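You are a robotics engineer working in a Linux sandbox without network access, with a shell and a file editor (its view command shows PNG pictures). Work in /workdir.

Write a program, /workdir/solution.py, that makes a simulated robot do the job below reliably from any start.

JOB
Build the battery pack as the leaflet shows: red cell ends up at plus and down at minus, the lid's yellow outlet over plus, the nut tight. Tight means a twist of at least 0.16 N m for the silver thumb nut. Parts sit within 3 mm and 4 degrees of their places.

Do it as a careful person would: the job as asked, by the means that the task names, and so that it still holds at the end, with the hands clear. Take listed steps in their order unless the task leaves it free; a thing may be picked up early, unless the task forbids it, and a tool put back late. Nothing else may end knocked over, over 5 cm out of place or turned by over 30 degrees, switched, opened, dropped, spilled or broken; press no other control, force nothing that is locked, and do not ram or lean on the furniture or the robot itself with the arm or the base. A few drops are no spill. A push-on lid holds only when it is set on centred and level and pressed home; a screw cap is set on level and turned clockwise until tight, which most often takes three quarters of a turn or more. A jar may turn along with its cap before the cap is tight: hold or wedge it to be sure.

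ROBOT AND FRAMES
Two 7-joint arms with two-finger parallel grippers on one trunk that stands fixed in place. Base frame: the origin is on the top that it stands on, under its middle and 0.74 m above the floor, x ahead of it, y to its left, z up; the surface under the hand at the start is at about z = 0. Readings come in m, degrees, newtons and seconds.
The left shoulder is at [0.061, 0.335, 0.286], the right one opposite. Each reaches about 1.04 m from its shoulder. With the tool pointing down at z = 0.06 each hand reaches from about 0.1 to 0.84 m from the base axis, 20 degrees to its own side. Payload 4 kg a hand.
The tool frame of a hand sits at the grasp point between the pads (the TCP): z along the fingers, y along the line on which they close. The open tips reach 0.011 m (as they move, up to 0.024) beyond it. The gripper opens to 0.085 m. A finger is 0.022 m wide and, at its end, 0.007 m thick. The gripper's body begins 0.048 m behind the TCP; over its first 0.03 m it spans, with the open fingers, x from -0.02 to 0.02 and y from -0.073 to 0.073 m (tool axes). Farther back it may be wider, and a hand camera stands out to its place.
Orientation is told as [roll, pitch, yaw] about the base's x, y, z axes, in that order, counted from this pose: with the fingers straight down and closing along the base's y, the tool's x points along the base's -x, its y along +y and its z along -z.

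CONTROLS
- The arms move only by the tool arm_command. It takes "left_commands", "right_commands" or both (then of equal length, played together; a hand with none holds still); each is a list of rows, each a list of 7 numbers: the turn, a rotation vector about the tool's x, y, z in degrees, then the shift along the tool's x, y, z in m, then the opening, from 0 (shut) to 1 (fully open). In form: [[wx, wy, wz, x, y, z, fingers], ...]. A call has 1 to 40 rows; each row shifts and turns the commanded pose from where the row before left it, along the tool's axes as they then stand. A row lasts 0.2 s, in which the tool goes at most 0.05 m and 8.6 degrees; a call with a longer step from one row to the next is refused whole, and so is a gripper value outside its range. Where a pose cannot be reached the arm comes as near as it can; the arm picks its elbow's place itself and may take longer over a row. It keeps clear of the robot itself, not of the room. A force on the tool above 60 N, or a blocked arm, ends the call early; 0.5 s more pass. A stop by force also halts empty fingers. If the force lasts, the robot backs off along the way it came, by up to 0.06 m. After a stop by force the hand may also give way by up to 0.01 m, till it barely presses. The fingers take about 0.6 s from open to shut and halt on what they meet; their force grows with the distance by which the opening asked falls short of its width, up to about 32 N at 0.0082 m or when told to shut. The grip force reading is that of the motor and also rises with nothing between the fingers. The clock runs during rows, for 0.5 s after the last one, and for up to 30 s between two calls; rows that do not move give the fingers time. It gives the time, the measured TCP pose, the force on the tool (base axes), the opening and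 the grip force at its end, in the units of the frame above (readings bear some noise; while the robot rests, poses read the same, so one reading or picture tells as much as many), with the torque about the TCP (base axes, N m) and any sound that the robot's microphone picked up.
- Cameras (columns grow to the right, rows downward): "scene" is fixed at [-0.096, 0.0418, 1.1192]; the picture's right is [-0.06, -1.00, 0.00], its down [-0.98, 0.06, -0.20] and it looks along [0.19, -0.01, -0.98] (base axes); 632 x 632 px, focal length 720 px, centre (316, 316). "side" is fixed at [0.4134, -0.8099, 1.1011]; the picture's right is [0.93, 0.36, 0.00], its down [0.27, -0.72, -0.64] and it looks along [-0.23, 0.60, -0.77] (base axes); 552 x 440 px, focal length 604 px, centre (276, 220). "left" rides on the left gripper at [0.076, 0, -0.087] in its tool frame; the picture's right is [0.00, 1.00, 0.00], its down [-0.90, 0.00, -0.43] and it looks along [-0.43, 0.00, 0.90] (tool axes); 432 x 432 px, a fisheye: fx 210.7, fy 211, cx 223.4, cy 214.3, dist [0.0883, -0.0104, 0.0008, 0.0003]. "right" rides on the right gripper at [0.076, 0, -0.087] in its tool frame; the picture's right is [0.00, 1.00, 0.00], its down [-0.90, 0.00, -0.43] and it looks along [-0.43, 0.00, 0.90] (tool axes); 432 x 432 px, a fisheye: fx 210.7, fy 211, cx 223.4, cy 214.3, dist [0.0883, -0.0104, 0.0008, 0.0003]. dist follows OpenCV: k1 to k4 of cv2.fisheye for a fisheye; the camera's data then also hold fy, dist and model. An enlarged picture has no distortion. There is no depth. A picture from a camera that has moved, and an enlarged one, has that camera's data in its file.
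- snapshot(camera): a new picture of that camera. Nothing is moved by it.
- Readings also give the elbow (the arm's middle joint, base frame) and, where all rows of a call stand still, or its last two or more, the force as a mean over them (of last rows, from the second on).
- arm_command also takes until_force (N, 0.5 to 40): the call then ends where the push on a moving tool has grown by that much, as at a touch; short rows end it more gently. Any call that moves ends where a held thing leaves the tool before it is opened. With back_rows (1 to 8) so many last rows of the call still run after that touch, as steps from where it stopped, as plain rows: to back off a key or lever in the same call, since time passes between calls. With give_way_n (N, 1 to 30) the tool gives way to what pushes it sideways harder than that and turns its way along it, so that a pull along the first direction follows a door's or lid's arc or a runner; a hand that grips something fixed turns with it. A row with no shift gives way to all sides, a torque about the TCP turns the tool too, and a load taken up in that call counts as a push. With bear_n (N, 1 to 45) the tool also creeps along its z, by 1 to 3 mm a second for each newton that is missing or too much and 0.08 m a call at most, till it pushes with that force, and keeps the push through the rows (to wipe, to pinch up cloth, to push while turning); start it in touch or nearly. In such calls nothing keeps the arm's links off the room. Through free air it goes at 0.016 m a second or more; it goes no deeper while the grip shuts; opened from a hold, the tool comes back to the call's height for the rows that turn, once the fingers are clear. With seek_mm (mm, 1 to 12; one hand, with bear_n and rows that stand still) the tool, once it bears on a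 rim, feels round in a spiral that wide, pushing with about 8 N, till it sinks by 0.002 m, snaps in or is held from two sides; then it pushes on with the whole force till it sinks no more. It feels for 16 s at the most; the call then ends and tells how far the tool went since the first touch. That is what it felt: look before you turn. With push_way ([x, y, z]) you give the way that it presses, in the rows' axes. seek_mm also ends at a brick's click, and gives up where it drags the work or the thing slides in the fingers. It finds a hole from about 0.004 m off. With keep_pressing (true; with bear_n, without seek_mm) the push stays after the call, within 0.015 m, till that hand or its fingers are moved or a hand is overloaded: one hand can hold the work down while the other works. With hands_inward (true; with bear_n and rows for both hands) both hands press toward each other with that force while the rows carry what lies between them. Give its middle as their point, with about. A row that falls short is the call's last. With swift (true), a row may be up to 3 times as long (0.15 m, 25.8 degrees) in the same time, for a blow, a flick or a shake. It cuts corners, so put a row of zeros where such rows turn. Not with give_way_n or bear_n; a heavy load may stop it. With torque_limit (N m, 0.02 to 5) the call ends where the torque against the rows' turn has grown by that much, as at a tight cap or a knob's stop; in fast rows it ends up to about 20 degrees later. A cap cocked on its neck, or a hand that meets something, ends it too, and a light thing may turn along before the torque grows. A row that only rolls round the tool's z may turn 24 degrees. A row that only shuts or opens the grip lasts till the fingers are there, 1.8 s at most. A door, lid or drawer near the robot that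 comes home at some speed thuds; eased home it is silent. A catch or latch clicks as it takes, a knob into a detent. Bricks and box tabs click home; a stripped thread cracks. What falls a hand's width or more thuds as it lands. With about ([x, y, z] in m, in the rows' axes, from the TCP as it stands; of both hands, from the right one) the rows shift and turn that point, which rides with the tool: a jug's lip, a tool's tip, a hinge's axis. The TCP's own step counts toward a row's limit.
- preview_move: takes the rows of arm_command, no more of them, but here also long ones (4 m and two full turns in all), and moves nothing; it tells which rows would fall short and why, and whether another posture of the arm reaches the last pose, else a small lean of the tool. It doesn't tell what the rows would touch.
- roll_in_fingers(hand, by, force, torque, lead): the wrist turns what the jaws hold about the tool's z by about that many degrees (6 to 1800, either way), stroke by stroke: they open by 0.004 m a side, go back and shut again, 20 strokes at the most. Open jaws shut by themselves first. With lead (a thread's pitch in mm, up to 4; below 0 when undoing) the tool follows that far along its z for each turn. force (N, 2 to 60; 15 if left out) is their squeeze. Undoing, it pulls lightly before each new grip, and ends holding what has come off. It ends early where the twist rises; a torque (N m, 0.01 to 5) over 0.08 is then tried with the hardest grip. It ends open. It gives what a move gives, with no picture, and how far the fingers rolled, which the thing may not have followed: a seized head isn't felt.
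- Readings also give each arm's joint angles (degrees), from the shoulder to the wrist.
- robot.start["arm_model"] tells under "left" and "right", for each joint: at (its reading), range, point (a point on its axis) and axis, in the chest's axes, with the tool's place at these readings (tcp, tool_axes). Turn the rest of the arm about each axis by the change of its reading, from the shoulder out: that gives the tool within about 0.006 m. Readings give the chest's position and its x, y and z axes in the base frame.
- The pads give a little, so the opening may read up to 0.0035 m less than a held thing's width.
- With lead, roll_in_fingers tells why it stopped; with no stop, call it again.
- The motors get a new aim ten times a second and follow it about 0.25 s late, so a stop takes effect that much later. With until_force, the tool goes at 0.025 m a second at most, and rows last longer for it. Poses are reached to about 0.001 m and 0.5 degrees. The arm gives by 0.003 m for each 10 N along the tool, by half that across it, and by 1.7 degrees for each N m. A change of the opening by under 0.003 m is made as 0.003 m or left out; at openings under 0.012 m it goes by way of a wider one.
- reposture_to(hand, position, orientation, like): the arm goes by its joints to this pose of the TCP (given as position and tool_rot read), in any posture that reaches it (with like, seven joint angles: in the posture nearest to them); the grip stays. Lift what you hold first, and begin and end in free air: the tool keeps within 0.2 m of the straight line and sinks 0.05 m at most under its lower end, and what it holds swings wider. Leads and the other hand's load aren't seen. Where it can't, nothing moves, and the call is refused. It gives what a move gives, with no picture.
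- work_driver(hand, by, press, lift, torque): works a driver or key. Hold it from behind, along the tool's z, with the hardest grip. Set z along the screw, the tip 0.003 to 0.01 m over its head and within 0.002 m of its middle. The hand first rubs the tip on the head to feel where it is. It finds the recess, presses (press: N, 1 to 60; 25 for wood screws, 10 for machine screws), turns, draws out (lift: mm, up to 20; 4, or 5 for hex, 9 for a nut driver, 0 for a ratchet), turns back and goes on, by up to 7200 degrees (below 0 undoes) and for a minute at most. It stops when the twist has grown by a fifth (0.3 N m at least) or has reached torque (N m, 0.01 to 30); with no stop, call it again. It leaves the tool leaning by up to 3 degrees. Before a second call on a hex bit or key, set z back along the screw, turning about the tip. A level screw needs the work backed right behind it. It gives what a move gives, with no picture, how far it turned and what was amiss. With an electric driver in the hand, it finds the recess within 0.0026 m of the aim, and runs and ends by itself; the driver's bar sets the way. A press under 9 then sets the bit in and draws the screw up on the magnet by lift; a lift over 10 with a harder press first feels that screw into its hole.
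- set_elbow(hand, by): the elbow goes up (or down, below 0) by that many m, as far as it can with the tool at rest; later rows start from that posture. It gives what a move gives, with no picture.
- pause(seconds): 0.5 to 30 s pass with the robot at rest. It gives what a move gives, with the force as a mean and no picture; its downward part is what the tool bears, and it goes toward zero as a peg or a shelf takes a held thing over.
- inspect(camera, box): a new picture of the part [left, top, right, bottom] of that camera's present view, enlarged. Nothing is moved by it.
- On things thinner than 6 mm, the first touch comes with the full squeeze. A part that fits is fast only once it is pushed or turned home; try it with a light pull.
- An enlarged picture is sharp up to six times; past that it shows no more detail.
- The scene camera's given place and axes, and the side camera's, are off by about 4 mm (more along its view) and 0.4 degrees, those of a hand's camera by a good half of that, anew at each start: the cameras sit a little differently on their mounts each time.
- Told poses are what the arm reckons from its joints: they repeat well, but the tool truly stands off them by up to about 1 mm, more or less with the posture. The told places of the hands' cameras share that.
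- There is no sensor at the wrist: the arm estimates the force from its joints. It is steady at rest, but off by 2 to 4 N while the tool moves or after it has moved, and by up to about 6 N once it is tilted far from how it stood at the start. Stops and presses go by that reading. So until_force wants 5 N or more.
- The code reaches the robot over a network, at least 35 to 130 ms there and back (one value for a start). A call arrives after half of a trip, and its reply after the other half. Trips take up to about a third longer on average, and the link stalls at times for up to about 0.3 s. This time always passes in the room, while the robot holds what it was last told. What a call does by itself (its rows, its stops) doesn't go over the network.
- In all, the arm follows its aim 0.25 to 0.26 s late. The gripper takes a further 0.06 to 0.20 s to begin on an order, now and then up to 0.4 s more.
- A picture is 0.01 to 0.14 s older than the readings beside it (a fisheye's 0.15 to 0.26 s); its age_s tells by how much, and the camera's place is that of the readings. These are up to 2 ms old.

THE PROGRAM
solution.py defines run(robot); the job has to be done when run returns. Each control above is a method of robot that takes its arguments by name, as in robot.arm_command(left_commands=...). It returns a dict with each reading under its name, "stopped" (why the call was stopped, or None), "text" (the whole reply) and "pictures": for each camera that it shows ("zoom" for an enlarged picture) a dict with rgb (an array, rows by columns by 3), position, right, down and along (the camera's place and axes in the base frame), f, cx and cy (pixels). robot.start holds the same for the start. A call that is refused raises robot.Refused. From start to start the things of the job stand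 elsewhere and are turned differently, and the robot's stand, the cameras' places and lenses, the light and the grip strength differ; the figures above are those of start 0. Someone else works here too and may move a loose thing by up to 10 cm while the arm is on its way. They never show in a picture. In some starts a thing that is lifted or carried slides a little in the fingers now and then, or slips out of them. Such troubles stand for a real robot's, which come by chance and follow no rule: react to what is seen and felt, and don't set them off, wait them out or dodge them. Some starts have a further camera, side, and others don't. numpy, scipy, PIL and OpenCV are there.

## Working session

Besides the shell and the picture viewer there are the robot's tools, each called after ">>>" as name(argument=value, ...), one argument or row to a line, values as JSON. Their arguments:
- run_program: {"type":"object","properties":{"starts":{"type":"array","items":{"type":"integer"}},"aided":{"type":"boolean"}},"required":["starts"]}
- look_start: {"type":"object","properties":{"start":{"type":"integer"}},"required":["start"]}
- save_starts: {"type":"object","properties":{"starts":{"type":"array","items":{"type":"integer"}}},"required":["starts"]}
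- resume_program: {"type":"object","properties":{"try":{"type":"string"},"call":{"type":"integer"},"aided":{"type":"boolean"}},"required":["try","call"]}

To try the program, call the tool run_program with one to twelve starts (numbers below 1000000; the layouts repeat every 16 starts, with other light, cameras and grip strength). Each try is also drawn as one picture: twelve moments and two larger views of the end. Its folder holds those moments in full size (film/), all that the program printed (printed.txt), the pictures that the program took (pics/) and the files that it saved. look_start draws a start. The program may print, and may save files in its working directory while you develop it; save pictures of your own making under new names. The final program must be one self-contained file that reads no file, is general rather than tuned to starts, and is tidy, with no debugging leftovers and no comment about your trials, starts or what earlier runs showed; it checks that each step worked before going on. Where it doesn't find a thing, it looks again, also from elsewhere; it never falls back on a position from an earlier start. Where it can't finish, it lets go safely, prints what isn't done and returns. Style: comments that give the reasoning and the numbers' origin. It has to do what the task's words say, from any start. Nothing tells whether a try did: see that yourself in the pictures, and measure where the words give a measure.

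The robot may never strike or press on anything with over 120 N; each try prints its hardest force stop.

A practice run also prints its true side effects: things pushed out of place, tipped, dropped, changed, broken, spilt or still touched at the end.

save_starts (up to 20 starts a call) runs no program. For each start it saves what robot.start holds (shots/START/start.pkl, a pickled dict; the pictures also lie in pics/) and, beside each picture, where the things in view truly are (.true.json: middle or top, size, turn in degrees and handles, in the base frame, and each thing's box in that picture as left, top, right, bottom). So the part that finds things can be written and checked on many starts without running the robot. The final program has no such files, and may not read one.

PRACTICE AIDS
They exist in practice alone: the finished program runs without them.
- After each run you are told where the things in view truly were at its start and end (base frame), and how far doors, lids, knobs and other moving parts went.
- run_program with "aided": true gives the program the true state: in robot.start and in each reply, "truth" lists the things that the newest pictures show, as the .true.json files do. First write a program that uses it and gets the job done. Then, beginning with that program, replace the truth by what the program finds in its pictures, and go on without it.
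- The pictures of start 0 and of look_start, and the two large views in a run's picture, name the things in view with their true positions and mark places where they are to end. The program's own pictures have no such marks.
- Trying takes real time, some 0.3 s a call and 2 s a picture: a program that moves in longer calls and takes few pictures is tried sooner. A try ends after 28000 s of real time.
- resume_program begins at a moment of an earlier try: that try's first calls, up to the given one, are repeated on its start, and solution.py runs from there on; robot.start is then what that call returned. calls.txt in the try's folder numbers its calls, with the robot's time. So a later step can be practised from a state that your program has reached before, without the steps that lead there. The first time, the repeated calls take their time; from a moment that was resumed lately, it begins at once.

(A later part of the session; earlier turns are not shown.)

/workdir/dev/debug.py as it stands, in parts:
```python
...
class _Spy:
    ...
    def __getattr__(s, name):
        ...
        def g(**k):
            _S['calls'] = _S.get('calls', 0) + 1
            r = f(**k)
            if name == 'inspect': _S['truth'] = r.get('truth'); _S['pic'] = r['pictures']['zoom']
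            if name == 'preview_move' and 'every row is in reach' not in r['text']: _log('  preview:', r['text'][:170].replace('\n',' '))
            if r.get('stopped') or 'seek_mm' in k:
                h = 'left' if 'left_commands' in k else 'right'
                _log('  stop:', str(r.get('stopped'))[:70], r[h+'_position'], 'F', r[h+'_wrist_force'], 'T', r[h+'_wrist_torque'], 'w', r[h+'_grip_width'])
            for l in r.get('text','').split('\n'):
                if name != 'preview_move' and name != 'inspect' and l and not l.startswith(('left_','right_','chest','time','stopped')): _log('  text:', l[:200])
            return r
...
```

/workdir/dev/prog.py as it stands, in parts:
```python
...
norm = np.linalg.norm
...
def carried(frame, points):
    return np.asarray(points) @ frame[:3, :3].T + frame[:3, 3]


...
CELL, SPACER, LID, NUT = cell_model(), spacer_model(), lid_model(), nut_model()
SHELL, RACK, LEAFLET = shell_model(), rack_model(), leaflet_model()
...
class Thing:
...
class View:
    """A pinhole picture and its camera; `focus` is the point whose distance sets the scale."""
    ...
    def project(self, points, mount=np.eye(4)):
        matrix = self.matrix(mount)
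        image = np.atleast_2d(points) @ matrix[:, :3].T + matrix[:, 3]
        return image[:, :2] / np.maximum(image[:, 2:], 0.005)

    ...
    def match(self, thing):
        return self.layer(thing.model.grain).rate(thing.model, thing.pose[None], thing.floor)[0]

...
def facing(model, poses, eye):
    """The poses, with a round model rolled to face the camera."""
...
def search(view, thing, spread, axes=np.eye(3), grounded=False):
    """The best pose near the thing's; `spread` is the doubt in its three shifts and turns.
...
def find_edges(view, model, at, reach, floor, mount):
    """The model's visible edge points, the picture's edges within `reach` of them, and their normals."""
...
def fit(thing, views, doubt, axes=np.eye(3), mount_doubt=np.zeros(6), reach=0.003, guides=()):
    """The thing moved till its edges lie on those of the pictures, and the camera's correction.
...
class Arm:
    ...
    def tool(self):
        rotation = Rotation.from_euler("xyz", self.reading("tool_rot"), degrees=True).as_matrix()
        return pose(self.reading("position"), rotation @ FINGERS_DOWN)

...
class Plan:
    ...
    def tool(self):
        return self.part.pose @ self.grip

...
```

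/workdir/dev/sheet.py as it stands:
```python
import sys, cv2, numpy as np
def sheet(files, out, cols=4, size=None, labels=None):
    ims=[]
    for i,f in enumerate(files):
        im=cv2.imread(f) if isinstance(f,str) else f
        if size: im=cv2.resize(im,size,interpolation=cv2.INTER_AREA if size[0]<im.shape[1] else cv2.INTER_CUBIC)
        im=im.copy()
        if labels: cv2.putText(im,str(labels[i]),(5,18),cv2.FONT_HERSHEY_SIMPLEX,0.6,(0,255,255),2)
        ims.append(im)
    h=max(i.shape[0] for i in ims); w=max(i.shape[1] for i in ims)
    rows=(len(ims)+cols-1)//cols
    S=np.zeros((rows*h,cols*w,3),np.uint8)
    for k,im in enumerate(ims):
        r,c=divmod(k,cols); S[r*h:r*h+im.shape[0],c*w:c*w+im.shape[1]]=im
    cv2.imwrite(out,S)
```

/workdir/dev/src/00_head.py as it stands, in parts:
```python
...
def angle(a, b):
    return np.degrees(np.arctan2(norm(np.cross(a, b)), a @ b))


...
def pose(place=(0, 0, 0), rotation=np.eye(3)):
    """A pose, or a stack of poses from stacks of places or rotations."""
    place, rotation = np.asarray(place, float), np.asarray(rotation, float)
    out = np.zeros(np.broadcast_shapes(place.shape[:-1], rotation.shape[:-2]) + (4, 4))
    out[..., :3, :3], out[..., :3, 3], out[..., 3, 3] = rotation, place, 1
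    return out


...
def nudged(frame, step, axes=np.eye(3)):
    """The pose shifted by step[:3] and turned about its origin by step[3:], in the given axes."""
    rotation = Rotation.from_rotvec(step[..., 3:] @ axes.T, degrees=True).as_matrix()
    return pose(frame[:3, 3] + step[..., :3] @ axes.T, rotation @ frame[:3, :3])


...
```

>>> run_program(
  starts=[0],
  aided=true,
)

```text
start 0: the program ran to its end; ended at 1268 s after 826 calls; force stops 0; side effects: none; picture: runs/013_start0/film.png
truly, at the start (base frame, m): green cell middle [0.386, 0.208, 0.035], turned 85.0 degrees; green cell middle [0.254, 0.226, 0.041], turned 96.0 degrees; green cell middle [0.264, 0.135, 0.041], turned 96.0 degrees; green cell middle [0.269, 0.089, 0.041], turned 96.0 degrees; blue cell spacer middle [0.075, -0.165, 0.006], turned -108.0 degrees; black contact lid middle [0.288, -0.185, 0.011], turned -60.0 degrees; silver thumb nut middle [0.045, 0.177, 0.008], turned -47.0 degrees; leaflet middle [0.504, -0.046, 0.133], turned -94.0 degrees; leaflet middle [0.488, 0.64, 0.133], turned -90.0 degrees; white pack shell middle [0.199, 0.02, 0.049], turned -90.0 degrees; wooden cell rack middle [0.261, 0.157, 0.015], turned -84.0 degrees
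truly, at the end (base frame, m): green cell middle [0.199, 0.003, 0.043], turned 19.0 degrees; green cell middle [0.199, 0.038, 0.043], turned 36.0 degrees; green cell middle [0.199, 0.062, 0.043], turned 68.0 degrees; green cell middle [0.199, -0.022, 0.043], turned 78.0 degrees; blue cell spacer middle [0.199, 0.02, 0.062], turned -89.0 degrees; black contact lid middle [0.199, 0.02, 0.083], turned -90.0 degrees; silver thumb nut middle [0.199, 0.02, 0.094], turned -77.0 degrees; leaflet middle [0.488, 0.64, 0.133], turned -90.0 degrees; wound stator middle [0.179, 0.53, 0.016], turned -90.0 degrees; ball bearing middle [0.274, 0.86, 0.024], turned -90.0 degrees
781 r813]   text: right joints allow a turn about the tool's z of: [120.0, -50.0]
[1213.2 c785 r814]  torque -0.050 yaw 0.1
[1213.2 c786 r814]   text: right joints allow a turn about the tool's z of: [130.0, -40.0]
[1214.8 c787 r815]   text: right joints allow a turn about the tool's z of: [130.0, -40.0]
[1216.2 c788 r816]   stop: stopped in row 3 (right hand): the torque grew by the amount asked; th [0.1989, 0.0203, 0.1132] F [-0.8, -0.3, 1.0] T [-0.13, -0.03, -0.06] w 0.0241
[1216.2 c788 r816]   text: right joints allow a turn about the tool's z of: [120.0, -50.0]
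[1221.5 c792 r819]  torque 0.048 yaw 0.5
[1221.5 c793 r819]   text: right joints allow a turn about the tool's z of: [120.0, -50.0]
[1227.2 c797 r820]  torque 0.112 yaw 0.5
[1227.2 c798 r820]   text: right joints allow a turn about the tool's z of: [130.0, -40.0]
[1228.7 c799 r821]   text: right joints allow a turn about the tool's z of: [130.0, -40.0]
[1230.3 c800 r822]   stop: stopped in row 3 (right hand): the torque grew by the amount asked; th [0.1988, 0.0203, 0.114] F [1.0, -0.2, -0.8] T [0.05, 0.14, -0.2] w 0.0241
[1230.3 c800 r822]   text: right joints allow a turn about the tool's z of: [110.0, -60.0]
[1235.7 c804 r824]  torque -0.140 yaw -1.4
[1235.7 c805 r825]   text: right joints allow a turn about the tool's z of: [110.0, -60.0]
[1241.4 c809 r825]  torque -0.077 yaw -1.4
[1241.4 c810 r826]   text: right joints allow a turn about the tool's z of: [120.0, -40.0]
[1243.0 c811 r826]   text: right joints allow a turn about the tool's z of: [120.0, -40.0]
[1244.5 c812 r827]   stop: stopped in row 3 (right hand): the torque grew by the amount asked; th [0.1986, 0.0206, 0.1129] F [0.4, -0.8, 0.1] T [-0.09, 0.06, -0.13] w 0.0241
[1244.5 c812 r827]   text: right joints allow a turn about the tool's z of: [110.0, -60.0]
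[1250.1 c816 r830]  torque -0.020 yaw -3.1
[1250.1 c817 r831]   text: right joints allow a turn about the tool's z of: [110.0, -60.0]
[1255.7 c821 r831]  torque 0.030 yaw -3.1
[1255.7 c822 r832]   text: right joints allow a turn about the tool's z of: [120.0, -40.0]
[1257.3 c822 r832] SETBACK the nut did not get tight
Setback: the nut did not get tight
[1257.3 c823 r832]   text: right joints allow a turn about the tool's z of: [130.0, -40.0]
[1258.7 c825 r833]   text: right joints allow a turn about the tool's z of: [170.0, -240.0]
[1266.8 c826 r834]   text: right joints allow a turn about the tool's z of: [170.0, -240.0]
Not done: the nut not tightened
[1268.2 c826 r834] END
```

```bash
cd /workdir; sed -i "s/('left_','right_','chest','time','stopped')/('left_','right_','chest','time','stopped','right joints','left joints')/" dev/debug.py; grep -v "joints allow" runs/013_start0/printed.txt | cut -c1-230 | head -130
```

```text
[ 14.7 c8 r 11]  leaflets ['leaflet m0.80 [488.  -37.4 132. ] up[0.   0.87 0.5 ] b-94.2']
[ 14.7 c10 r 15]  note v5 s0.87(79,-158,5) l0.70(292,-177,6) 
[ 14.7 c11 r 20]  note v6 c0.85(389,217,34) c0.83(257,234,40) c0.82(272,96,40) c0.76(267,142,40) n0.96(48,184,10) complete
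[ 40.7 c24 r 34] calibrated right shell m1.00 [199.4  20.5  34. ] up[0. 0. 1.] b89.9 mount [-2.7 -0.6  3.3] [ 0.53 -0.08  0.06] gains [0.97 1.   1.04] lead [0.09, 0.78, 0.0, 0.86] | true [0.199, 0.02, 0.049] tilt 0 yaw -90.0
[ 70.0 c39 r 50] calibrated left shell m1.00 [198.2  20.1  34. ] up[0. 0. 1.] b90.0 mount [-0.6 -1.6 -0.8] [0.13 0.06 0.06] gains [0.97 1.   1.04] lead [0.89, 0.0, 0.87, 0.0] | true [0.199, 0.02, 0.049] tilt 0 yaw -90.0
[ 74.4 c42 r 54]  note v15 c0.63(384,208,35) complete
[ 74.4 c42 r 54]  refined v15 cell m0.63 [384.8 208.3  35.1] up[0. 0. 1.] b-6.4 | true [0.386, 0.208, 0.035] tilt 0 yaw 85.0
[ 74.4 c43 r 55] PLAN left cell left=0 pick yaw 159 lean 0 tw 0 z 62.4 -> [198.3   2.6  43. ] yaw 90 lean 0 tw -22
[ 88.5 c52 r 60]  picked w 0.0212 N 32.0 q [  9.3  16.7 -13.5 115.8   5.   48.4  -4.4]
[ 92.5 c55 r 63]  held v17 cell m0.66 d[1.1 1.  0.1] turn[ 0.4 -0.2 -0. ] [150.7 -17.4 142.6] | true [0.151, -0.017, 0.143] tilt 0 yaw 16.0
[ 94.9 c58 r 66]   stop: stopped in row 11 (left hand): the force on the tool changed by as muc [0.1995, 0.0036, 0.0706] F [-1.0, 1.0, 2.4] T [0.16, 0.0, -0.15] w 0.0212
[ 99.8 c58 r 66]  set_in True off [0.3 0.1 0. ]
[106.8 c64 r 69]  seat v18 cell h=-0.4 m0.73 | true [0.199, 0.003, 0.043] tilt 0 yaw 16.0
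[110.5 c67 r 72]  note v19 c0.79(252,226,41) complete
[110.5 c67 r 72]  refined v19 cell m0.79 [252.6 225.9  41. ] up[-0. -0. -1.] b-23.3 | true [0.254, 0.226, 0.041] tilt 180 yaw 96.0
[110.5 c68 r 72] PLAN left cell left=0 pick yaw 151 lean 6 tw 1 z 68.2 -> [198.2  37.6  43. ] yaw 90 lean 6 tw -22
[124.4 c77 r 77]  picked w 0.0209 N 32.1 q [ 11.8   5.6 -17.7 131.    2.3  49.8  -2.1]
[128.0 c80 r 80]  held v21 cell m0.76 d[-6.   0.   9.3] turn[-0.1  6.5  0. ] [151.9  63.4 134.6] | true [0.152, 0.056, 0.144] tilt 180 yaw 35.0
[130.4 c83 r 83]   stop: stopped in row 11 (left hand): the force on the tool changed by as muc [0.1985, 0.0296, 0.0849] F [-0.5, 1.4, 0.8] T [-0.07, -0.15, -0.18] w 0.0209
[135.0 c84 r 85]   stop: stopped in row 2 (left hand): it sank and bears again, or is held from [0.199, 0.0346, 0.0703] F [0.5, 1.8, 2.5] T [-0.01, 0.23, 0.1] w 0.0209
[135.0 c84 r 85]   text: the left tool went since the first touch: [0.0004, 0.0038, -0.0129]
[139.0 c84 r 85]  set_in True off [ 0.4  8.6 -7.6]
[146.4 c90 r 87]  seat v22 cell h=-1.3 m0.48 | true [0.199, 0.037, 0.043] tilt 180 yaw 35.0
[149.3 c93 r 90]  note v23 c0.79(262,134,40) c0.77(267,88,41) complete
[149.3 c93 r 90]  refined v23 cell m0.77 [268.1  88.6  41. ] up[-0. -0. -1.] b-53.6 | true [0.269, 0.089, 0.041] tilt 180 yaw 96.0
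[149.3 c94 r 90] PLAN left cell left=0 pick yaw 109 lean 0 tw -21 z 68.3 -> [198.3 -21.9  43. ] yaw 90 lean 0 tw -21
[163.7 c103 r 95]  picked w 0.0209 N 32.0 q [ 22.   15.6 -33.1 120.3  11.8  47.3   8.7]
[166.7 c106 r 97]  held v25 cell m0.65 d[-5.3  0.2  7. ] turn[-0.4  4.7 -0. ] [152.4 -35.9 136.5] | true [0.153, -0.041, 0.144] tilt 180 yaw 77.0
[169.2 c109 r 99]   stop: stopped in row 9 (left hand): the force on the tool changed by as much [0.1986, -0.0299, 0.0967] F [-1.3, 1.5, 2.7] T [-0.24, -0.07, -0.14] w 0.0209
[173.3 c110 r102]   stop: stopped in row 2 (left hand): it sank and bears again, or is held from [0.1989, -0.0237, 0.0703] F [-0.3, -0.4, 2.6] T [-0.02, 0.0, -0.12] w 0.0209
[173.3 c110 r102]   text: the left tool went since the first touch: [0.0003, 0.0064, -0.0262]
[180.3 c110 r102]  set_in True off [ 0.4  6.4 -6.5]
[187.8 c116 r104]  seat v26 cell h=-0.3 m0.86 | true [0.199, -0.022, 0.043] tilt 180 yaw 78.0
[191.2 c119 r107]  note v27 c0.79(262,134,40) n0.74(186,70,12) complete
[191.2 c119 r107]  refined v27 cell m0.79 [262.6 134.3  41. ] up[0. 0. 1.] b-46.7 | true [0.263, 0.135, 0.041] tilt 0 yaw 96.0
[191.2 c120 r107] PLAN left cell left=0 pick yaw 121 lean 0 tw -14 z 68.3 -> [198.2  62.1  43. ] yaw 90 lean 0 tw -27
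[205.0 c129 r111]  picked w 0.0212 N 31.7 q [ 16.4  10.1 -31.4 126.1   7.7  45.4   6.4]
[207.9 c132 r113]  held v29 cell m0.72 d[0.5 0.4 0.1] turn[ 0.2 -0.2 -0. ] [151.5  80.8 142.8] | true [0.152, 0.081, 0.143] tilt 0 yaw 65.0
[210.6 c135 r115]   stop: stopped in row 11 (left hand): the force on the tool changed by as muc [0.1989, 0.0629, 0.0708] F [-1.3, 0.4, 2.9] T [0.14, -0.05, -0.17] w 0.0212
[215.6 c135 r115]  set_in True off [-0.2 -0.   0.1]
[222.4 c141 r118]  seat v30 cell h=-0.4 m0.58 | true [0.199, 0.062, 0.043] tilt 0 yaw 66.0
[226.5 c144 r120]  note v31 s0.95(74,-165,5) complete
[226.5 c144 r120]  refined v31 spacer m0.95 [  74.8 -164.8    5.6] up[0. 0. 1.] b72.2 | true [0.075, -0.165, 0.006] tilt 0 yaw -108.0
[226.5 c145 r120] PLAN left spacer left=0 pick yaw 72 lean 0 tw -20 z 25.2 -> [198.2  20.1  61.5] yaw 90 lean 0 tw -25
[241.7 c154 r124]  picked w 0.0281 N 31.4 q [ 64.4  38.4 -36.5  94.8  26.6  55.4  -2.4]
[244.7 c157 r126]  held v33 spacer m0.78 d[-0.1  0.4 -0.2] turn[ 0.  -0.1  0. ] [123.5 -10.3 113.5] | true [0.124, -0.01, 0.114] tilt 1 yaw -90.0
[247.3 c160 r128]   stop: stopped in row 7 (left hand): the force on the tool changed by as much [0.199, 0.0399, 0.0811] F [-0.1, 1.3, 2.1] T [0.05, 0.05, 0.17] w 0.0281
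[250.3 c160 r128]  set_in True off [ 0.  -0.1  0.1]
[257.3 c166 r131]  seat v34 spacer h=None m0.28 | true [0.199, 0.02, 0.062] tilt 0 yaw -90.0
[257.3 c166 r131] SETBACK the spacer is not in its seat
Setback: the spacer is not in its seat
[260.9 c170 r132]  seat v35 spacer h=None m0.27 | true [0.199, 0.02, 0.062] tilt 0 yaw -90.0
[268.5 c174 r137]  note v36 s0.55(196,27,83) l0.70(292,-177,6) complete
[277.5 c177 r141]  note v37 s0.41(198,16,83) complete
[277.5 c177 r141]  refined v37 spacer m0.41 [198.8  17.1  83.5] up[0. 0. 1.] b91.6 | true [0.199, 0.02, 0.062] tilt 0 yaw -90.0
[277.5 c178 r142] PLAN left spacer left=0 pick yaw 92 lean 0 tw -22 z 103.1 -> [198.2  20.1  61.5] yaw 90 lean 0 tw -23
[288.7 c186 r145] SETBACK the fingers did not close on the spacer
Setback: the fingers did not close on the spacer
[296.8 c193 r147]  seat v39 spacer h=-0.3 m0.27 | true [0.199, 0.02, 0.062] tilt 0 yaw -90.0
[304.4 c197 r153]  note v40 l0.71(292,-177,6) complete
[315.9 c201 r156]  note v41 l0.66(287,-184,7) complete
[315.9 c201 r156]  refined v41 lid m0.66 [ 287.4 -185.3    7. ] up[0. 0. 1.] b120.0 | true [0.288, -0.185, 0.011] tilt 0 yaw -60.0
[315.9 c202 r156] PLAN left lid left=0 pick yaw 120 lean 0 tw 6 z 25.1 -> [198.2  20.1  79. ] yaw 90 lean 0 tw -23
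[331.3 c211 r160]  picked w 0.0281 N 31.6 q [ 49.9  47.4 -32.   74.6  25.8  65.1 -24.4]
[334.8 c214 r162]  held v43 lid m0.61 d[ 1.6  0.4 -3.4] turn[ 0.1 -8.3  0. ] [124.  -12.1 118.4] | true [0.124, -0.011, 0.119] tilt 0 yaw -90.0
[337.4 c217 r164]   stop: stopped in row 4 (left hand): the force on the tool changed by as much [0.1987, 0.0229, 0.1048] F [-0.5, 0.7, 0.8] T [0.24, 0.02, -0.04] w 0.0281
[339.5 c218 r176]   stop: None [0.1986, 0.0212, 0.0969] F [0.5, 0.3, 7.8] T [-0.17, 0.22, -0.1] w 0.0281
[339.5 c218 r176]   text: the left tool went since the first touch: [-0.0005, -0.0016, -0.0049]
[356.9 c218 r176]  set_in False off [-0.3 -2.3  3.5]
[362.3 c223 r179]  held v44 lid m0.70 d[-0.  -0.5  0. ] turn[-0. -0. -0.] [124.6 -10.5 118. ] | true [0.125, -0.009, 0.119] tilt 5 yaw -90.0
[364.9 c226 r182]   stop: stopped in row 5 (left hand): the force on the tool changed by as much [0.1986, 0.0235, 0.1003] F [-0.4, 0.0, 1.2] T [0.08, 0.06, 0.02] w 0.0281
[367.2 c227 r204]   stop: None [0.2002, 0.023, 0.0964] F [-1.7, -0.2, 9.1] T [0.22, 0.26, 0.04] w 0.0281
[367.2 c227 r204]   text: the left tool went since the first touch: [0.0012, 0.0001, 0.0]
[384.6 c227 r204]  set_in True off [ 1.8 -0.5  3. ]
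[393.2 c234 r210]  seat v45 lid h=-0.1 m0.62 | true [0.2, 0.021, 0.083] tilt 0 yaw -90.0
[414.0 c241 r219]  note v46 n0.93(45,177,10) complete
[414.0 c241 r219]  refined v46 nut m0.93 [ 45.6 177.9  10.5] up[0. 0. 1.] b146.8 | true [0.045, 0.177, 0.008] tilt 0 yaw -47.0
[414.0 c242 r220] PLAN right nut left=0 pick yaw -33 lean 0 tw 55 z 28.2 -> [199.4  20.5 102.5] yaw -30 lean 0 tw 81
[428.6 c251 r227]  picked w 0.0241 N 32.3 q [ 55.5  63.2 -79.8  86.5  62.3  82.6   9.1]
[431.9 c254 r231]  held v48 nut m0.84 d[-0.5  0.5 -0.1] turn[ 0.1 -0.2  0. ] [219.4  66.8 119.3] | true [0.219, 0.067, 0.118] tilt 1 yaw -45.0
[434.2 c257 r234]   stop: stopped in row 3 (right hand): the force on the tool changed by as muc [0.1986, 0.0208, 0.119] F [0.8, -0.3, 1.4] T [-0.12, 0.12, 0.15] w 0.0241
[435.9 c257 r234]  set_in True off [-0.6  0.2 -1. ]
[446.7 c264 r244]  seat v49 nut h=4.7 m0.72 | true [0.199, 0.02, 0.099] tilt 0 yaw 165.0
[448.9 c267 r245]  seat v50 nut h=4.7 m0.72 | true [0.199, 0.02, 0.099] tilt 0 yaw 165.0
[499.6 c282 r286]   stop: stopped in row 6 (right hand): the torque grew by the amount asked; th [0.1996, 0.0204, 0.1168] F [0.4, 0.3, 0.8] T [-0.13, -0.08, 0.11] w 0.0249
[506.2 c286 r290]  torque 0.125 yaw -28.9
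[512.1 c291 r293]  torque 0.135 yaw -28.9
[633.3 c320 r428]   stop: stopped in row 11 (right hand): the torque grew by the amount asked; t [0.1995, 0.0203, 0.1142] F [-0.4, 0.1, 0.7] T [-0.03, -0.05, -0.07] w 0.0249
[642.0 c324 r433]  torque 0.013 yaw -63.8
[647.8 c329 r436]  torque 0.057 yaw -63.8
[652.5 c332 r440]   stop: stopped in row 2 (right hand): the torque grew by the amount asked; th [0.1994, 0.0203, 0.113] F [1.6, 0.4, 0.7] T [-0.07, 0.21, -0.25] w 0.0244
[657.7 c336 r446]  torque -0.165 yaw 5.5
[663.4 c341 r449]  torque -0.110 yaw 5.5
[666.3 c344 r452]   stop: stopped in row 3 (right hand): the torque grew by the amount asked; th [0.1993, 0.0204, 0.1141] F [0.2, 0.0, 1.6] T [-0.12, -0.16, -0.24] w 0.0241
[671.6 c348 r457]  torque -0.145 yaw 4.6
[677.4 c353 r460]  torque -0.092 yaw 4.6
[680.4 c356 r463]   stop: stopped in row 3 (right hand): the torque grew by the amount asked; th [0.1992, 0.0203, 0.1141] F [0.2, -0.7, 0.8] T [-0.07, 0.02, 0.06] w 0.0241
[685.7 c360 r468]  torque 0.158 yaw 4.0
[691.6 c365 r471]  torque 0.215 yaw 4.0
[694.5 c368 r474]   stop: stopped in row 3 (right hand): the torque grew by the amount asked; th [0.199, 0.0206, 0.1142] F [-0.4, 1.1, 2.1] T [-0.25, -0.11, -0.22] w 0.0241
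[699.9 c372 r479]  torque -0.135 yaw 1.9
[705.7 c377 r481]  torque -0.087 yaw 1.9
[708.5 c380 r485]   stop: stopped in row 3 (right hand): the torque grew by the amount asked; th [0.1991, 0.0207, 0.1131] F [0.4, -0.2, 0.9] T [-0.06, -0.01, -0.08] w 0.0241
[713.8 c384 r490]  torque 0.018 yaw 0.8
[719.5 c389 r493]  torque 0.085 yaw 0.8
[722.6 c392 r496]   stop: stopped in row 3 (right hand): the torque grew by the amount asked; th [0.1989, 0.02, 0.1145] F [-1.1, 1.2, 0.5] T [-0.07, -0.14, -0.23] w 0.0241
[727.9 c396 r500]  torque -0.128 yaw 0.2
[733.5 c401 r503]  torque -0.057 yaw 0.2
[735.1 c402 r503] SETBACK the nut did not get tight
Setback: the nut did not get tight
[741.7 c408 r506]  seat v51 nut h=-0.4 m0.86 | true [0.199, 0.02, 0.094] tilt 0 yaw -74.0
[751.0 c412 r512]  note v52  complete
[757.8 c415 r515]  seat v53 nut h=0.5 m0.83 | true [0.199, 0.02, 0.094] tilt 0 yaw -74.0
[771.5 c422 r523]   stop: stopped in row 3 (right hand): the torque grew by the amount asked; th [0.1998, 0.0199, 0.114] F [-0.2, -0.2, 0.9] T [-0.04, 0.0, -0.13] w 0.0241
[776.9 c426 r528]  torque -0.045 yaw -1.8
[782.6 c431 r530]  torque 0.013 yaw -1.8
[785.7 c434 r533]   stop: stopped in row 3 (right hand): the torque grew by the amount asked; th [0.199, 0.0204, 0.114] F [0.9, 1.4, -0.6] T [-0.28, 0.07, -0.07] w 0.0244
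[791.3 c438 r538]  torque 0.013 yaw -3.3
[797.1 c443 r540]  torque 0.062 yaw -3.3
[800.0 c446 r544]   stop: stopped in row 3 (right hand): the torque grew by the amount asked; th [0.1991, 0.0204, 0.1131] F [0.4, 1.2, 1.3] T [-0.19, 0.01, -0.15] w 0.0241
[805.5 c450 r550]  torque -0.045 yaw -2.4
[811.2 c455 r552]  torque 0.028 yaw -2.4
[814.1 c458 r556]   stop: stopped in row 3 (right hand): the torque grew by the amount asked; th [0.1984, 0.0207, 0.1144] F [0.8, -0.4, 0.4] T [0.07, 0.05, -0.15] w 0.0241
[819.7 c462 r561]  torque -0.060 yaw -2.7
[825.4 c467 r563]  torque -0.017 yaw -2.7
[828.6 c470 r567]   stop: stopped in row 3 (right hand): the torque grew by the amount asked; th [0.1998, 0.0206, 0.1138] F [1.4, 0.9, 0.6] T [-0.2, 0.05, -0.03] w 0.0241
[834.0 c474 r572]  torque 0.073 yaw -2.8
[839.6 c479 r574]  torque 0.135 yaw -2.8
[842.5 c482 r577]   stop: stopped in row 3 (right hand): the torque grew by the amount asked; th [0.1985, 0.0208, 0.1146] F [0.6, 0.5, 0.5] T [-0.13, 0.12, -0.02] w 0.0244
[848.2 c486 r582]  torque 0.077 yaw -3.7
```

View /workdir/runs/013_start0/film.png

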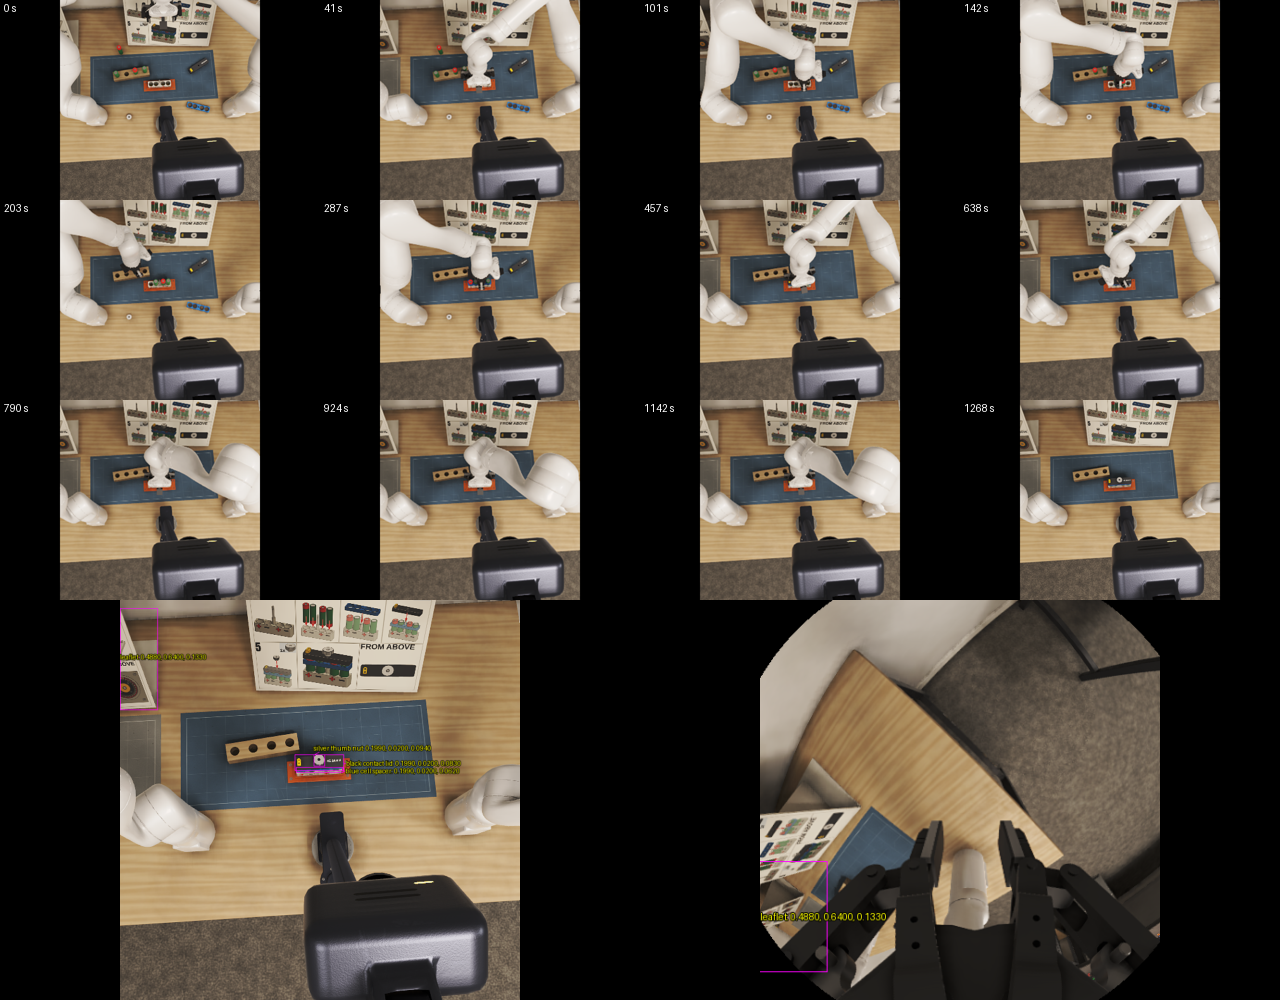

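```bash
cd /workdir; cat > dev/vs.py <<'E'
import sys,glob; sys.path.insert(0,'/workdir/dev')
from sheet import *
d=glob.glob('/workdir/runs/'+sys.argv[1]+'*')[0]; fs=[]
for n in sys.argv[2:]:
    fs+=sorted(glob.glob(d+'/v%03d_*.jpg'%int(n))) if n.isdigit() else sorted(glob.glob(d+'/v*_'+n+'.jpg'))
sheet(fs[:20],'/workdir/view/a.png',4 if len(fs)<13 else 5,(400,400) if len(fs)<13 else (340,340))
E
python3 dev/vs.py 013 17 21 25 33 43 44 34 48
```

```text
(no output)
```

View /workdir/view/a.png

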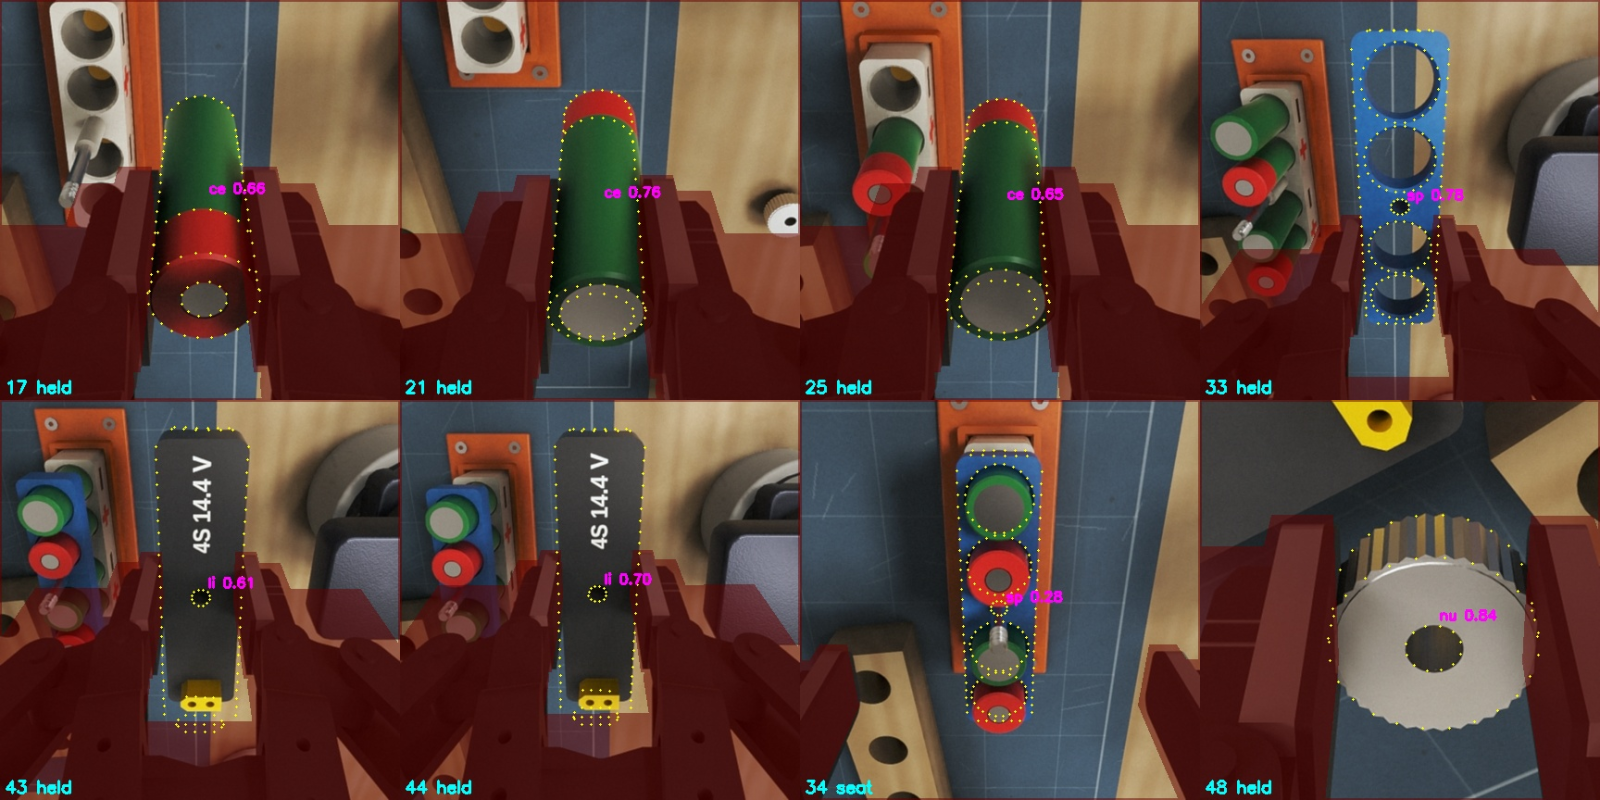

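```bash
cd /workdir; cat > dev/vl.py <<'E'
import sys,glob,pickle,time,re; sys.path.insert(0,'/workdir/dev')
from prog import *
from sheet import sheet
np.set_printoptions(suppress=True, linewidth=200)
M={m.name:m for m in (CELL,SPACER,LID,NUT,SHELL,RACK)}
NAMES={'cell':'green cell','spacer':'blue cell spacer','lid':'black contact lid','nut':'silver thumb nut','shell':'white pack shell','rack':'wooden cell rack','leaflet':'leaflet'}
def load(run,n=None):
    f=run if n is None else glob.glob('/workdir/runs/'+run+'*')[0]+'/v%03d.pkl'%n
    d=pickle.load(open(f,'rb')); pic=dict(d['pic']); pic['rgb']=cv2.imdecode(pic['rgb'],-1)
    v=View(pic,d['focus'],d['mount'],d['gains'],d['blinds']); v.d=d; v.pic=pic; v.tool=d['tool']
    v.load=Thing(M[d['load'][0]],d['load'][1]) if d['load'] else None
    v.shell=Thing(SHELL,d['shell']) if d['shell'] is not None else None
    return v
def img(v,k=1,mask=True):
    im=np.clip(v.rgb,0,255).astype(np.uint8)[:,:,::-1].copy()
    if mask: im[v.shown==0]=im[v.shown==0]//4*3+np.uint8([0,0,30])
    return cv2.resize(im,None,fx=k,fy=k,interpolation=cv2.INTER_CUBIC)
def draw(im,view,t,col=(0,255,255),k=1,label=True):
    at=facing(t.model,t.pose,view.eye); e=t.model.edges
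    P=carried(at,e[:,:3]); tw=view.eye-P
    vis=(np.maximum(*[(e[:,i:i+3]@at[:3,:3].T*tw).sum(1) for i in(6,9)])>0)&(P[:,2]>t.floor)
    for u,v in np.clip(view.project(P[vis]),-99,9999): cv2.circle(im,(int(round((u+.5)*k-.5)),int(round((v+.5)*k-.5))),1,col,-1)
    u,v=view.project(t.place)[0]*k
    if label: cv2.putText(im,'%s %.2f'%(t.model.name[:2],view.match(t)),(int(np.clip(u,0,im.shape[1]-70))+8,int(np.clip(v,15,im.shape[0]))),cv2.FONT_HERSHEY_SIMPLEX,.5,(255,0,255),2)
    return im
def mm(v): return np.round(np.asarray(v)*1000,1)
def true(v,t):
    c=[q for q in v.d['truth'] or [] if q['name']==NAMES[t.model.name]]
    return min(c,key=lambda q:norm(q['centre']-t.place)) if c else None
E
cat > dev/u1.py <<'E'
from vl import *
ims=[]
for n in (17,21,25,43):
    v=load('013',n); b=Thing(v.load.model,v.tool@v.load.pose)
    t,_=fit(b,[v],(0.001, 0.0003, 0.0002, 0.3, 0.3, 0.3),v.tool[:3,:3],reach=.002)
    print(n,v.match(b),v.match(t),mm((t.place-b.place)@v.tool[:3,:3]),v.pixel, mm(v.load.place))
    ims.append(draw(img(v,2),v,t,k=2)[:,220:650])
sheet(ims,'view/a.png',4)
E
python3 dev/u1.py
```

```text
17 0.5523831589644224 0.6469633377129718 [1.1 1.  0.1] 0.0002272549016784579 [-0.2 -0.  27.4]
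21 0.6642476495444734 0.7310053664562562 [0.7 0.7 0. ] 0.00022693169164828244 [ 2.1  0.4 27.3]
25 0.5739508313370171 0.6719622101646819 [0.2 0.8 0.1] 0.00022740089099182315 [-0.   0.3 27.4]
43 0.5038807494654345 0.5559558459083916 [0.2 0.5 0.3] 0.00034955314474990044 [-0.3  0.3 18.1]
```

View /workdir/view/a.png

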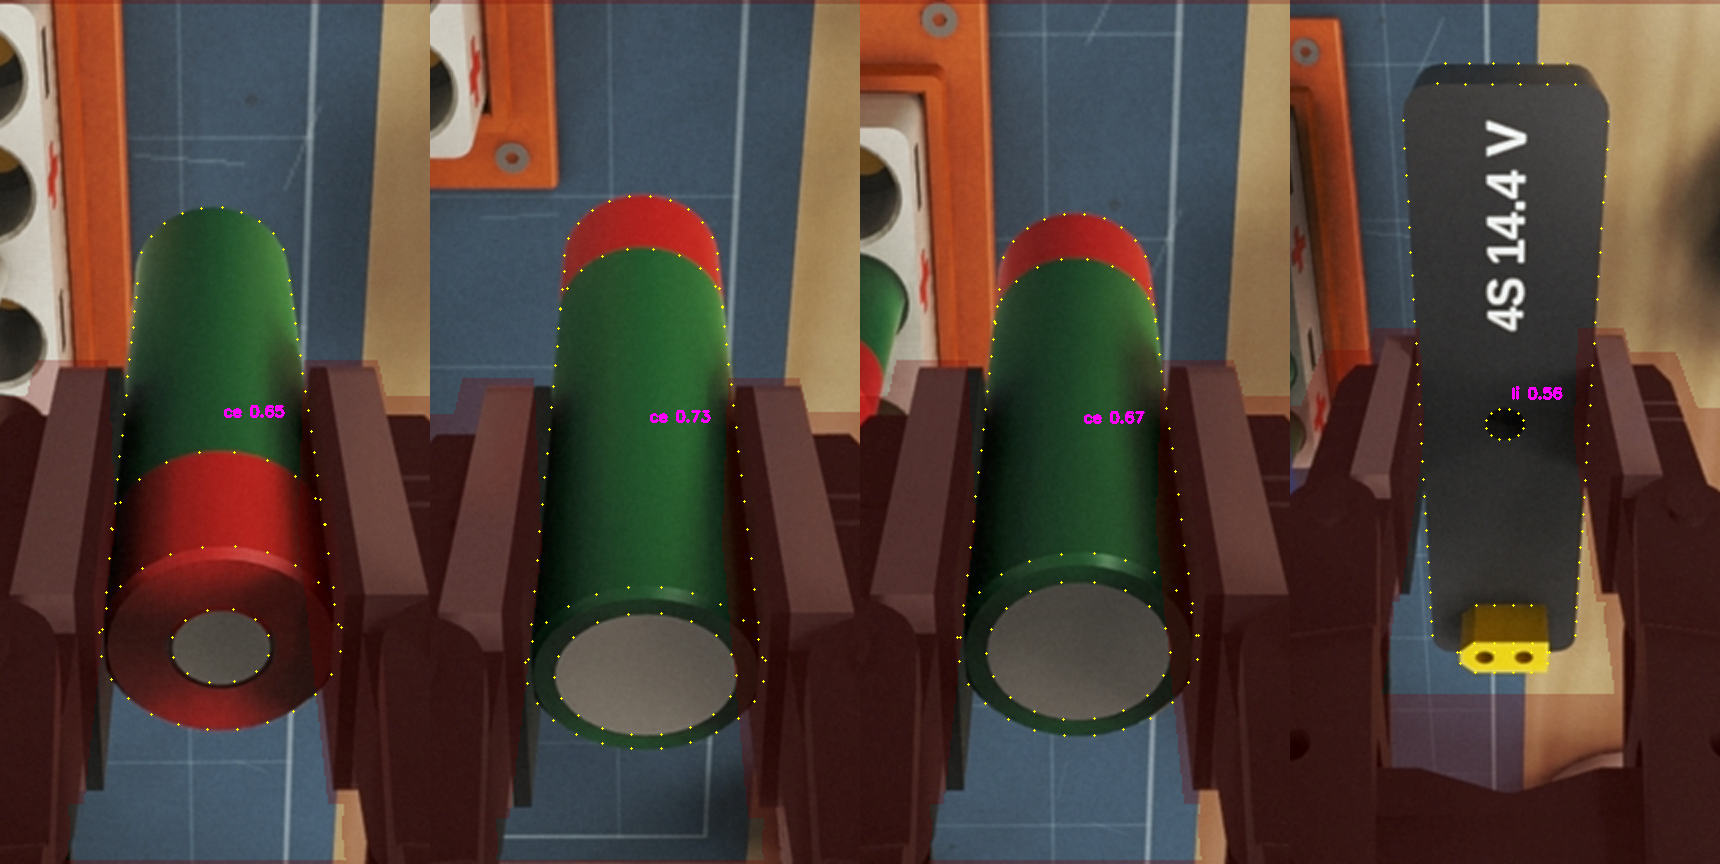

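```bash
cd /workdir; cat > dev/u2.py <<'E'
from vl import *
def snug(view, thing):
    at = facing(thing.model, thing.pose, view.eye)
    points, pixels, across = find_edges(view, thing.model, at, 0.0005, thing.floor, np.eye(4))
    error = ((view.project(carried(at, points)) - pixels) * across).sum(1) * view.pixel
    return np.exp(-(error / 0.00025) ** 2).sum()
def held2(view,before,axes):
    tight,_=fit(before,[view],(0.001, 0.0005, 0.0002, 0.3, 0.3, 0.3),axes,reach=.002)
    starts=[before]+[search(view,before,(s,0,s,0,r,0),axes) for s,r in ((.002,3),(.004,7),(.008,15))]
    loose=[fit(s,[view],(0.004, 0.0005, 0.004, 0.4, 6, 0.4),axes,reach=.003)[0] for s in starts]
    sc=[1.1*snug(view,tight)]+[snug(view,t) for t in loose]
    return ([tight]+loose)[int(np.argmax(sc))],sc
rng=np.random.default_rng(1)
for n in (17,21,25,29,33,43,48):
    v=load('013',n); b=Thing(v.load.model,v.tool@v.load.pose); R=v.tool[:3,:3]
    ref,_=fit(b,[v],(0.001, 0.0005, 0.0002, 0.3, 0.3, 0.3),R,reach=.002)
    for off in ([0,0,0],[0,3,0],[0,-6,0],[2,0,0],[-4,-2,0],[0,0,4],[2,-4,-8],[-3,-8,14]):
        g=Thing(b.model,nudged(b.pose,np.array([off[0]/1e3,0,off[1]/1e3,0,off[2],0]),R))
        t0=time.time(); t,sc=held2(v,g,R)
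        print(n,b.model.name,off,'err',mm((t.place-ref.place)@R),'%.1f'%angle(t.pose[:3,2],ref.pose[:3,2]),np.round(sc),'ref %.0f'%snug(v,ref),'%.2fs'%(time.time()-t0))
E
python3 dev/u2.py
```

```text
17 cell [0, 0, 0] err [0. 0. 0.] 0.0 [56. 52. 52. 52. 41.] ref 51 0.17s
17 cell [0, 3, 0] err [-0.2 -0.1  0.3] 0.1 [44. 52. 52. 52. 51.] ref 51 0.18s
17 cell [0, -6, 0] err [-0.2 -0.   0.2] 0.0 [23. 27. 52. 52. 52.] ref 51 0.17s
17 cell [2, 0, 0] err [ 0.1  0.  -0. ] 0.0 [55. 52. 52. 52. 51.] ref 51 0.17s
17 cell [-4, -2, 0] err [-0.2 -0.1  0.3] 0.1 [21. 34. 52. 52. 52.] ref 51 0.15s
17 cell [0, 0, 4] err [-0.2 -0.1  0.3] 0.1 [34. 42. 52. 52. 51.] ref 51 0.18s
17 cell [2, -4, -8] err [-0.1 -0.   0.2] 0.0 [28. 52. 52. 52. 51.] ref 51 0.17s
17 cell [-3, -8, 14] err [-0.2 -0.1  0.3] 0.1 [22. 20. 29. 52. 52.] ref 51 0.17s
21 cell [0, 0, 0] err [0. 0. 0.] 0.0 [62. 57. 40. 33. 33.] ref 56 0.17s
21 cell [0, 3, 0] err [-0.1 -0.   0.1] 0.1 [41. 57. 57. 33. 35.] ref 56 0.18s
21 cell [0, -6, 0] err [-0.1 -0.   0.1] 0.1 [15. 25. 57. 57. 34.] ref 56 0.16s
21 cell [2, 0, 0] err [ 0.  0. -0.] 0.0 [61. 57. 57. 40. 33.] ref 56 0.17s
21 cell [-4, -2, 0] err [-0.1 -0.   0.1] 0.1 [14. 23. 57. 32. 35.] ref 56 0.16s
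21 cell [0, 0, 4] err [-0.1 -0.   0.1] 0.1 [33. 53. 57. 35. 34.] ref 56 0.17s
21 cell [2, -4, -8] err [-0. -0.  0.] 0.0 [23. 33. 57. 57. 35.] ref 56 0.17s
21 cell [-3, -8, 14] err [-0. -0.  0.] 0.0 [15. 23. 19. 57. 33.] ref 56 0.17s
25 cell [0, 0, 0] err [0. 0. 0.] 0.0 [63. 58. 58. 33. 39.] ref 57 0.17s
25 cell [0, 3, 0] err [-0.2 -0.   0.2] 0.1 [36. 34. 58. 33. 38.] ref 57 0.17s
25 cell [0, -6, 0] err [-0.1 -0.   0.1] 0.1 [29. 27. 58. 58. 33.] ref 57 0.16s
25 cell [2, 0, 0] err [ 0.  0. -0.] 0.0 [63. 58. 59. 58. 39.] ref 57 0.17s
25 cell [-4, -2, 0] err [-0.1 -0.   0.2] 0.1 [17. 23. 58. 58. 39.] ref 57 0.17s
25 cell [0, 0, 4] err [-2.  -0.2  2.7] 2.1 [28. 29. 46. 33. 38.] ref 57 0.17s
25 cell [2, -4, -8] err [-0.1 -0.   0.1] 0.1 [22. 26. 58. 58. 58.] ref 57 0.17s
25 cell [-3, -8, 14] err [-0.1 -0.   0.1] 0.0 [23. 15. 30. 58. 39.] ref 57 0.17s
29 cell [0, 0, 0] err [0. 0. 0.] 0.0 [56. 51. 51. 51. 51.] ref 50 0.17s
29 cell [0, 3, 0] err [-0.2 -0.   0.3] 0.1 [46. 51. 51. 51. 51.] ref 50 0.16s
29 cell [0, -6, 0] err [-0.2 -0.   0.3] 0.1 [22. 30. 51. 51. 51.] ref 50 0.17s
29 cell [2, 0, 0] err [ 0.1  0.  -0. ] 0.0 [55. 51. 51. 51. 51.] ref 50 0.17s
29 cell [-4, -2, 0] err [-0.2 -0.   0.4] 0.1 [22. 40. 51. 51. 51.] ref 50 0.15s
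29 cell [0, 0, 4] err [-0.2 -0.   0.3] 0.1 [31. 51. 51. 51. 51.] ref 50 0.14s
29 cell [2, -4, -8] err [-0.2 -0.   0.3] 0.1 [26. 51. 51. 51. 51.] ref 50 0.16s
29 cell [-3, -8, 14] err [-0.2 -0.   0.3] 0.1 [19. 22. 33. 51. 51.] ref 50 0.15s
33 spacer [0, 0, 0] err [ 0.1  0.  -0.6] 0.5 [100. 102. 102. 102. 102.] ref 91 0.22s
33 spacer [0, 3, 0] err [ 0.1  0.  -0.6] 0.5 [ 57.  77. 102. 102. 102.] ref 91 0.21s
33 spacer [0, -6, 0] err [ 0.1  0.  -0.6] 0.5 [ 50.  65. 102. 102. 102.] ref 91 0.20s
33 spacer [2, 0, 0] err [ 0.1  0.  -0.6] 0.5 [ 66.  77. 102. 102. 102.] ref 91 0.21s
33 spacer [-4, -2, 0] err [ 0.1  0.  -0.6] 0.4 [ 43.  51. 102. 101. 102.] ref 91 0.21s
33 spacer [0, 0, 4] err [ 0.1  0.  -0.6] 0.5 [ 65.  77. 102. 102. 102.] ref 91 0.21s
33 spacer [2, -4, -8] err [ 0.1  0.  -0.6] 0.5 [ 36.  37. 102. 102. 101.] ref 91 0.21s
33 spacer [-3, -8, 14] err [ 0.1  0.  -0.6] 0.5 [ 32.  28. 102. 102. 102.] ref 91 0.20s
43 lid [0, 0, 0] err [0. 0. 0.] 0.0 [79. 74. 74. 29. 74.] ref 72 0.17s
43 lid [0, 3, 0] err [-0.1 -0.   0.3] 0.2 [45. 74. 74. 74. 74.] ref 72 0.18s
43 lid [0, -6, 0] err [-0.1 -0.   0.3] 0.2 [44. 44. 29. 74. 29.] ref 72 0.17s
43 lid [2, 0, 0] err [ 0.  0. -0.] 0.0 [78. 74. 74. 74. 74.] ref 72 0.18s
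43 lid [-4, -2, 0] err [-0.1 -0.   0.3] 0.2 [27. 41. 74. 29. 29.] ref 72 0.18s
43 lid [0, 0, 4] err [-0.1 -0.   0.2] 0.1 [42. 74. 74. 29. 29.] ref 72 0.16s
43 lid [2, -4, -8] err [-0.1 -0.   0.3] 0.2 [29. 29. 29. 29. 74.] ref 72 0.17s
43 lid [-3, -8, 14] err [-1.6 -0.5 -2.4] 6.2 [27. 26. 40. 29. 29.] ref 72 0.17s
48 nut [0, 0, 0] err [ 0.8  0.  -1.1] 0.2 [30. 30. 30. 30. 30.] ref 27 0.14s
48 nut [0, 3, 0] err [ 0.7  0.  -1.1] 0.2 [15. 30. 30. 30. 30.] ref 27 0.15s
48 nut [0, -6, 0] err [ 0.7  0.  -1.1] 0.2 [ 5. 14. 30. 30. 30.] ref 27 0.14s
48 nut [2, 0, 0] err [ 0.8  0.  -1.1] 0.1 [30. 30. 30. 30. 30.] ref 27 0.16s
48 nut [-4, -2, 0] err [ 0.7  0.  -1.1] 0.2 [11. 10. 30. 30. 30.] ref 27 0.15s
48 nut [0, 0, 4] err [ 0.8  0.  -1.1] 0.1 [26. 30. 30. 30. 30.] ref 27 0.14s
48 nut [2, -4, -8] err [ 0.8  0.  -1.1] 0.1 [18. 30. 30. 30. 30.] ref 27 0.15s
48 nut [-3, -8, 14] err [ 0.8  0.  -1.2] 0.0 [ 7. 12. 30. 30. 30.] ref 27 0.15s
```

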